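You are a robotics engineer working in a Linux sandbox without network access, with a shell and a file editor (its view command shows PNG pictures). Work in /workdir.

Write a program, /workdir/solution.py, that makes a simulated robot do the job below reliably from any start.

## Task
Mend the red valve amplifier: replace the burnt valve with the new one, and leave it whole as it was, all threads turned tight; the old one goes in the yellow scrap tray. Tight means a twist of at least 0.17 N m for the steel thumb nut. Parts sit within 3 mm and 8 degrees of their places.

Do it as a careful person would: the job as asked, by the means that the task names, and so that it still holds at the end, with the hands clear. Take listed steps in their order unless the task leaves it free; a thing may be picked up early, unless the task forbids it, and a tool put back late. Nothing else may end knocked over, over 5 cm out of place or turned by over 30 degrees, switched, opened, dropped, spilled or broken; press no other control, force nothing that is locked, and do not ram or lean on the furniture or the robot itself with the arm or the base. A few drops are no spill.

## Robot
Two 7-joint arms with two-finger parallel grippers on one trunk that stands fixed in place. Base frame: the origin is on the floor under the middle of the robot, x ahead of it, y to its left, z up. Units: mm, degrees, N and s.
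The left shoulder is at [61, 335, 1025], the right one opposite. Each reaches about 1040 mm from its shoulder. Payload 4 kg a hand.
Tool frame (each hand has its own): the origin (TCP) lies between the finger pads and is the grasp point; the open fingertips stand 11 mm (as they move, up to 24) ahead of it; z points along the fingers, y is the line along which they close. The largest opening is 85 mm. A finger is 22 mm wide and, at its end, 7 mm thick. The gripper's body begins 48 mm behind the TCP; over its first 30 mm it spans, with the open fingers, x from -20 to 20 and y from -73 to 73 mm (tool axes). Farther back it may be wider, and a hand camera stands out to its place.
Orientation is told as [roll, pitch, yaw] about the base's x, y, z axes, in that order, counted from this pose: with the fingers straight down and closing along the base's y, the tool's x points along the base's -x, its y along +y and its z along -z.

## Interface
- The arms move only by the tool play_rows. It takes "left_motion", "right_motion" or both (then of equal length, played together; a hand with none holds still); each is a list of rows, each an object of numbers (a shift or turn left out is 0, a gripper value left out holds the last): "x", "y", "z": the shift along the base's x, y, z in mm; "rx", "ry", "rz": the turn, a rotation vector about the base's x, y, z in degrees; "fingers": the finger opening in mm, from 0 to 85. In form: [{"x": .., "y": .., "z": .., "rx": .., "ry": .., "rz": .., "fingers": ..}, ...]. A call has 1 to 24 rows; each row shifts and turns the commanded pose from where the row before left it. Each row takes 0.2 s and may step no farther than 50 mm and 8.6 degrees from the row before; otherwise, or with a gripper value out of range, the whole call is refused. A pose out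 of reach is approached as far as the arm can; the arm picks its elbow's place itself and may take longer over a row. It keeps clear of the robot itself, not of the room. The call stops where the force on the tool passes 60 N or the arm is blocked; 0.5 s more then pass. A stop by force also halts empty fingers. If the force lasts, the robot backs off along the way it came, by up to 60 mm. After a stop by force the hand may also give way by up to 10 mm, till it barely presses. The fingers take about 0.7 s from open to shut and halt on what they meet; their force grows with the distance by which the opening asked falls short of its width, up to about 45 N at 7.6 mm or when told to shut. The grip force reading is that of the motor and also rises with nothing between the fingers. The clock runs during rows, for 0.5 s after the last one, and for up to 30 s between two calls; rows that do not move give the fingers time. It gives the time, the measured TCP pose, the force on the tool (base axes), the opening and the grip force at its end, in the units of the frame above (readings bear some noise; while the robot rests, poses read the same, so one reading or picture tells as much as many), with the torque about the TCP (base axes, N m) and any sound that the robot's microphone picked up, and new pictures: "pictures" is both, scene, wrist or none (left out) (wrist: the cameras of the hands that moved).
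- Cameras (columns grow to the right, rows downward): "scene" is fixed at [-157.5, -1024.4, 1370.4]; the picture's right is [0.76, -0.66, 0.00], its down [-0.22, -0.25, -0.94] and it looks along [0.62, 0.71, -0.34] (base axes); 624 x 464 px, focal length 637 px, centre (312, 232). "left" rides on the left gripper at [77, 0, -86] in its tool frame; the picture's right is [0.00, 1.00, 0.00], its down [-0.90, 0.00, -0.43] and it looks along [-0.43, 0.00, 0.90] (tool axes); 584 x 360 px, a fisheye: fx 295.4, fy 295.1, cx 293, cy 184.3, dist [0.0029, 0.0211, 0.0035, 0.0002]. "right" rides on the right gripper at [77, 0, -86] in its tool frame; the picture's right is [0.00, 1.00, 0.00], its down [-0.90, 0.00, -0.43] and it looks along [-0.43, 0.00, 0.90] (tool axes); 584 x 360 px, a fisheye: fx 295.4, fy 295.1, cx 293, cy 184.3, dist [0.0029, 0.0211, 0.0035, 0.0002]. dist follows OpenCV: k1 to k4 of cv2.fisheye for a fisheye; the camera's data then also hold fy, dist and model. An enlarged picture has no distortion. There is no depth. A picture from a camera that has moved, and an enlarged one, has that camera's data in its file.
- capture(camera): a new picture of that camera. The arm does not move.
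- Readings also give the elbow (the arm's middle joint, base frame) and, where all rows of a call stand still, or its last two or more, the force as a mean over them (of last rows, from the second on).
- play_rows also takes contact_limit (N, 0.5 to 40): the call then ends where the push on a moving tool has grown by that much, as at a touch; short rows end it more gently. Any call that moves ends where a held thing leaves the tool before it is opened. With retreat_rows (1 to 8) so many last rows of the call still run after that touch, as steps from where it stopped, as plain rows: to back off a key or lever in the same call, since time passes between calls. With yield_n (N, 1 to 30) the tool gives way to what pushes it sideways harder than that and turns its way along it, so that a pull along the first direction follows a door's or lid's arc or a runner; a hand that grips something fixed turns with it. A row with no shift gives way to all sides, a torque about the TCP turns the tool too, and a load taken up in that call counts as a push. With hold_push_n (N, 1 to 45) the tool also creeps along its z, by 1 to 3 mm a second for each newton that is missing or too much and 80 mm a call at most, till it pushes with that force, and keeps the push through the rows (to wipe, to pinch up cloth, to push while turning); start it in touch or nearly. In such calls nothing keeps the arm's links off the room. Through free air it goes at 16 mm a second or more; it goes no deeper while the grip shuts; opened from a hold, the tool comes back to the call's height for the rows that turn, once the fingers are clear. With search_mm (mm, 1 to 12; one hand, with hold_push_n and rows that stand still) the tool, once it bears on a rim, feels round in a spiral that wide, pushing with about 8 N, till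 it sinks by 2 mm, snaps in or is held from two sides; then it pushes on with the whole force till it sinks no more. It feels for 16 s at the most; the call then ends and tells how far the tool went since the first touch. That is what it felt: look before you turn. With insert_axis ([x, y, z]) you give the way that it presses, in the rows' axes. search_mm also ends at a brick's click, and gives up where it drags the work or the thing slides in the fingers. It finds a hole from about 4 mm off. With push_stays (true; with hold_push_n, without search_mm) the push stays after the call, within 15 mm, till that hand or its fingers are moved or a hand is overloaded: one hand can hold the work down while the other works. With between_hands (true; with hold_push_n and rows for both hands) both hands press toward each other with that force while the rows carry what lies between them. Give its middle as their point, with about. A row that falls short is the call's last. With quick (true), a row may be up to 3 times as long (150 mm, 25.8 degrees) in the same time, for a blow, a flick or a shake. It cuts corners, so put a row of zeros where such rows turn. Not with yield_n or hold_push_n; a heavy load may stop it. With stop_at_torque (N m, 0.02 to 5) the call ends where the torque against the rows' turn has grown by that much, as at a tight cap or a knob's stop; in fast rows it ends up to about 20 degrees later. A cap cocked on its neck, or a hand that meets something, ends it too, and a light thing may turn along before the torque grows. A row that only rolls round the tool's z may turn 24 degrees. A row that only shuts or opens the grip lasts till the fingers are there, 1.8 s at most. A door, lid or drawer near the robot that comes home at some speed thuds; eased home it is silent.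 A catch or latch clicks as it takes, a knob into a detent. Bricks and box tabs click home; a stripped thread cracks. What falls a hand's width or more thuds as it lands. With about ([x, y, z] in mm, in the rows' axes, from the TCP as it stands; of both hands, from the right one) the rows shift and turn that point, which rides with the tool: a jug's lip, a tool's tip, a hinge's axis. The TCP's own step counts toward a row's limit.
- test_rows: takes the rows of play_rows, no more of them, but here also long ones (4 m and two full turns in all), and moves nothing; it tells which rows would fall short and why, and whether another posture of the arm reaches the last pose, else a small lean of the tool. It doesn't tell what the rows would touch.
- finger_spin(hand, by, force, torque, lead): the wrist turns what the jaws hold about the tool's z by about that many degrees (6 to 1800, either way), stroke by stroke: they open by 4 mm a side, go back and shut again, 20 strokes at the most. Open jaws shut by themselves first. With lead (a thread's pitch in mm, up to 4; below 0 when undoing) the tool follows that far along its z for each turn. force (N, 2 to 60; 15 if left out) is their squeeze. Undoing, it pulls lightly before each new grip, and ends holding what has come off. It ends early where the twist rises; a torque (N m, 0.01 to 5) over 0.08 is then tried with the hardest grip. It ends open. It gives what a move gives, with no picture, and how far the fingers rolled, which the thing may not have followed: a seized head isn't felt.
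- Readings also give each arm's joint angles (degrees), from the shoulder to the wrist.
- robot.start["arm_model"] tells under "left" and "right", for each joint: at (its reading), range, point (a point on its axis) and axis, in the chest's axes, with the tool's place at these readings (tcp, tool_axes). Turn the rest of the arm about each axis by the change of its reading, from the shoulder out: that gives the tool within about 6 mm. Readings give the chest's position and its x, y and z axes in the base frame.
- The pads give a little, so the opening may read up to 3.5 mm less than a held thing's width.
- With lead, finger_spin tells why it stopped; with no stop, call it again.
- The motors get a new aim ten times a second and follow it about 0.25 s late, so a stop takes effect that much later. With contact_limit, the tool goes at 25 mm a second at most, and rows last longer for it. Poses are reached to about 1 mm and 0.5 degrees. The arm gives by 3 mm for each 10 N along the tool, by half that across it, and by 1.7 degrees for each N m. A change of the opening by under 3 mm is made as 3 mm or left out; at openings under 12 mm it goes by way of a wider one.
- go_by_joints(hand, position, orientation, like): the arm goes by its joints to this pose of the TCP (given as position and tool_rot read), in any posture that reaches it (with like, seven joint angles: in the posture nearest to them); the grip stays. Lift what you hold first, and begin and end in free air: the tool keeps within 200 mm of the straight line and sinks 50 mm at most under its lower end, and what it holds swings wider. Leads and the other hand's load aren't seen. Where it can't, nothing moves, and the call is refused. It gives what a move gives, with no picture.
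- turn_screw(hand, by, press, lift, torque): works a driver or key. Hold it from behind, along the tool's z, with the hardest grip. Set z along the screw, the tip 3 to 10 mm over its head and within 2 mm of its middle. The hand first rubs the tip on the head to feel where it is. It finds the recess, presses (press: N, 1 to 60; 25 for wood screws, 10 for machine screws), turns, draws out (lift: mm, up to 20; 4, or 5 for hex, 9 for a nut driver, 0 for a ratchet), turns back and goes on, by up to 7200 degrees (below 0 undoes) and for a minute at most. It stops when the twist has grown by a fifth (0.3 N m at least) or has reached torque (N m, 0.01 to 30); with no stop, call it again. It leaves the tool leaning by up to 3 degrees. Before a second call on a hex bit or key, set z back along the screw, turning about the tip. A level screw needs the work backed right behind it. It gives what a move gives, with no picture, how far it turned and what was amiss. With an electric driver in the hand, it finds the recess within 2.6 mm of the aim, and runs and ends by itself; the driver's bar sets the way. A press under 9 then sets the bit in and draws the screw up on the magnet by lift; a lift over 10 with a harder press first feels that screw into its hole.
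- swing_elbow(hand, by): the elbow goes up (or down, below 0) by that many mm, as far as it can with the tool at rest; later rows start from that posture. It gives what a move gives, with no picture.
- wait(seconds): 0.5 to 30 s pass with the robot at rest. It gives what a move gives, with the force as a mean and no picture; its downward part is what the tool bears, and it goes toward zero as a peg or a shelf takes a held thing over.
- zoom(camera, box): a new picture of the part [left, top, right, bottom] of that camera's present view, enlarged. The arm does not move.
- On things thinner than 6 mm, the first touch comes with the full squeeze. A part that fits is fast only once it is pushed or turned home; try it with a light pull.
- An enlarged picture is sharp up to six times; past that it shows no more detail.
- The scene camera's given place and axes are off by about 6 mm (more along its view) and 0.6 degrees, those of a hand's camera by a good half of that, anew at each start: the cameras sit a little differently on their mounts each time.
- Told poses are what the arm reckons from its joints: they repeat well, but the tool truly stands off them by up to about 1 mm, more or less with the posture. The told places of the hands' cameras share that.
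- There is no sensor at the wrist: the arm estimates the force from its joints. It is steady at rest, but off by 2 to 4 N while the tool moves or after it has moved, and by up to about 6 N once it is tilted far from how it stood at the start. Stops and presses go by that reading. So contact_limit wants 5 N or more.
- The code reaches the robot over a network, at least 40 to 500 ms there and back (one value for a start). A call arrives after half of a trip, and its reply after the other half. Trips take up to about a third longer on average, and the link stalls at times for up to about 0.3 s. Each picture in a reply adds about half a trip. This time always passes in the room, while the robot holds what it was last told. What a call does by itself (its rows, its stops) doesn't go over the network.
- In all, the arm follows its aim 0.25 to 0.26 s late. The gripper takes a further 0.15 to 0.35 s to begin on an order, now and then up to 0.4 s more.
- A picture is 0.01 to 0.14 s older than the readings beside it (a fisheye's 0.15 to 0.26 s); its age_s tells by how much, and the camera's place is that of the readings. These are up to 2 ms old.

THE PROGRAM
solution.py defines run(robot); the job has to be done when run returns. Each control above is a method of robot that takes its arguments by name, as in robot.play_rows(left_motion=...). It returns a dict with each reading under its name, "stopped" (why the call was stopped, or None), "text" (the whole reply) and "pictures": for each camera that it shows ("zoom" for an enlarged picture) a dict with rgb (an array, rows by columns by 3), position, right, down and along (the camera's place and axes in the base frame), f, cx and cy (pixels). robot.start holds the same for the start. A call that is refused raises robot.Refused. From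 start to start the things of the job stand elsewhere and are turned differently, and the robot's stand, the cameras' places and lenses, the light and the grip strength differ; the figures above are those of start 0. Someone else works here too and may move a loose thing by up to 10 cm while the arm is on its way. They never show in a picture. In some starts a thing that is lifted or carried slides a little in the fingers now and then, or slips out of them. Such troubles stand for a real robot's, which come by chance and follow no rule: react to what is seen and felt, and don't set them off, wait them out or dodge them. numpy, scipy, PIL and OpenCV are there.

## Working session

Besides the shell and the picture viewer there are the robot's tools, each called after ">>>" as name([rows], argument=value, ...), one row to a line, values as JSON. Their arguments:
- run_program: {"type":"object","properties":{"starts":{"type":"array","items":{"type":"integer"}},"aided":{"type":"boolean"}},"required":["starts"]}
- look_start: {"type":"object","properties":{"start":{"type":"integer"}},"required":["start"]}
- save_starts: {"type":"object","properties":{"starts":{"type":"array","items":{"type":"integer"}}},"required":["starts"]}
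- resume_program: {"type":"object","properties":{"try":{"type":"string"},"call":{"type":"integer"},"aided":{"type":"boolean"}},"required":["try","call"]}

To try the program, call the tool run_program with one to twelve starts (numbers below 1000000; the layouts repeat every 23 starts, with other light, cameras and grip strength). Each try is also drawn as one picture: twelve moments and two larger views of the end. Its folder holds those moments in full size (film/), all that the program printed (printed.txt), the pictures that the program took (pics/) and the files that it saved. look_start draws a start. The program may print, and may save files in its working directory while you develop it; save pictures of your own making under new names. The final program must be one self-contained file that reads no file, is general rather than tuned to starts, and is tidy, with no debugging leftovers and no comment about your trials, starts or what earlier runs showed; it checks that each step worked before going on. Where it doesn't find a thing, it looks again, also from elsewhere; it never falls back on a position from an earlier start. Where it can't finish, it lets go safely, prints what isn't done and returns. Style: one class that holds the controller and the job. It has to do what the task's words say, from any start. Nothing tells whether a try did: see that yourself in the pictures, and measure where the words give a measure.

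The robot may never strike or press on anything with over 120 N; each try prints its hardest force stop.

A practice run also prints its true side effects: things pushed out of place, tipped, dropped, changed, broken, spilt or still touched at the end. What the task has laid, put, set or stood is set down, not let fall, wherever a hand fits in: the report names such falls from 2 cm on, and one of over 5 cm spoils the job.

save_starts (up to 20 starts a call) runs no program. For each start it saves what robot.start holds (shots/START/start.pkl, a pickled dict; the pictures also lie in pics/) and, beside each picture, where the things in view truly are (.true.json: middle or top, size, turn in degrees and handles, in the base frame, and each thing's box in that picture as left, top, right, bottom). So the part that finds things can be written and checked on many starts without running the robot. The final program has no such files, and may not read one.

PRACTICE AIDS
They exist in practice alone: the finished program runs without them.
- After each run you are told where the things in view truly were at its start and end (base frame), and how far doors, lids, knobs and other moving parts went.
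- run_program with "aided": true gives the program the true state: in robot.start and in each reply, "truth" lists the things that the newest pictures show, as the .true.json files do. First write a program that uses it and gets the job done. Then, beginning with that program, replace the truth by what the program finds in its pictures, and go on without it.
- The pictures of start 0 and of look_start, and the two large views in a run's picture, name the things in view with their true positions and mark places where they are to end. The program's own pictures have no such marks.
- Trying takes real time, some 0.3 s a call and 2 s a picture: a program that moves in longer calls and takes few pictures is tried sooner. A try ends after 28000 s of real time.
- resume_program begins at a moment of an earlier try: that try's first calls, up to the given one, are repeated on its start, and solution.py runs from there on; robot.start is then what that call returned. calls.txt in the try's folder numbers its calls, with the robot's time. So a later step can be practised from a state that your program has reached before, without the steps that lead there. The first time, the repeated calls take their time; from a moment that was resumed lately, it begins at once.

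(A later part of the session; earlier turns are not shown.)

View /tmp/m.png

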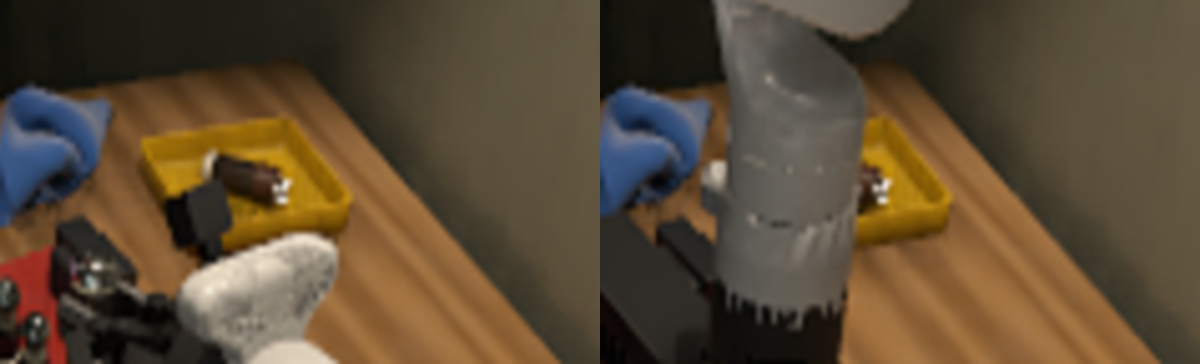

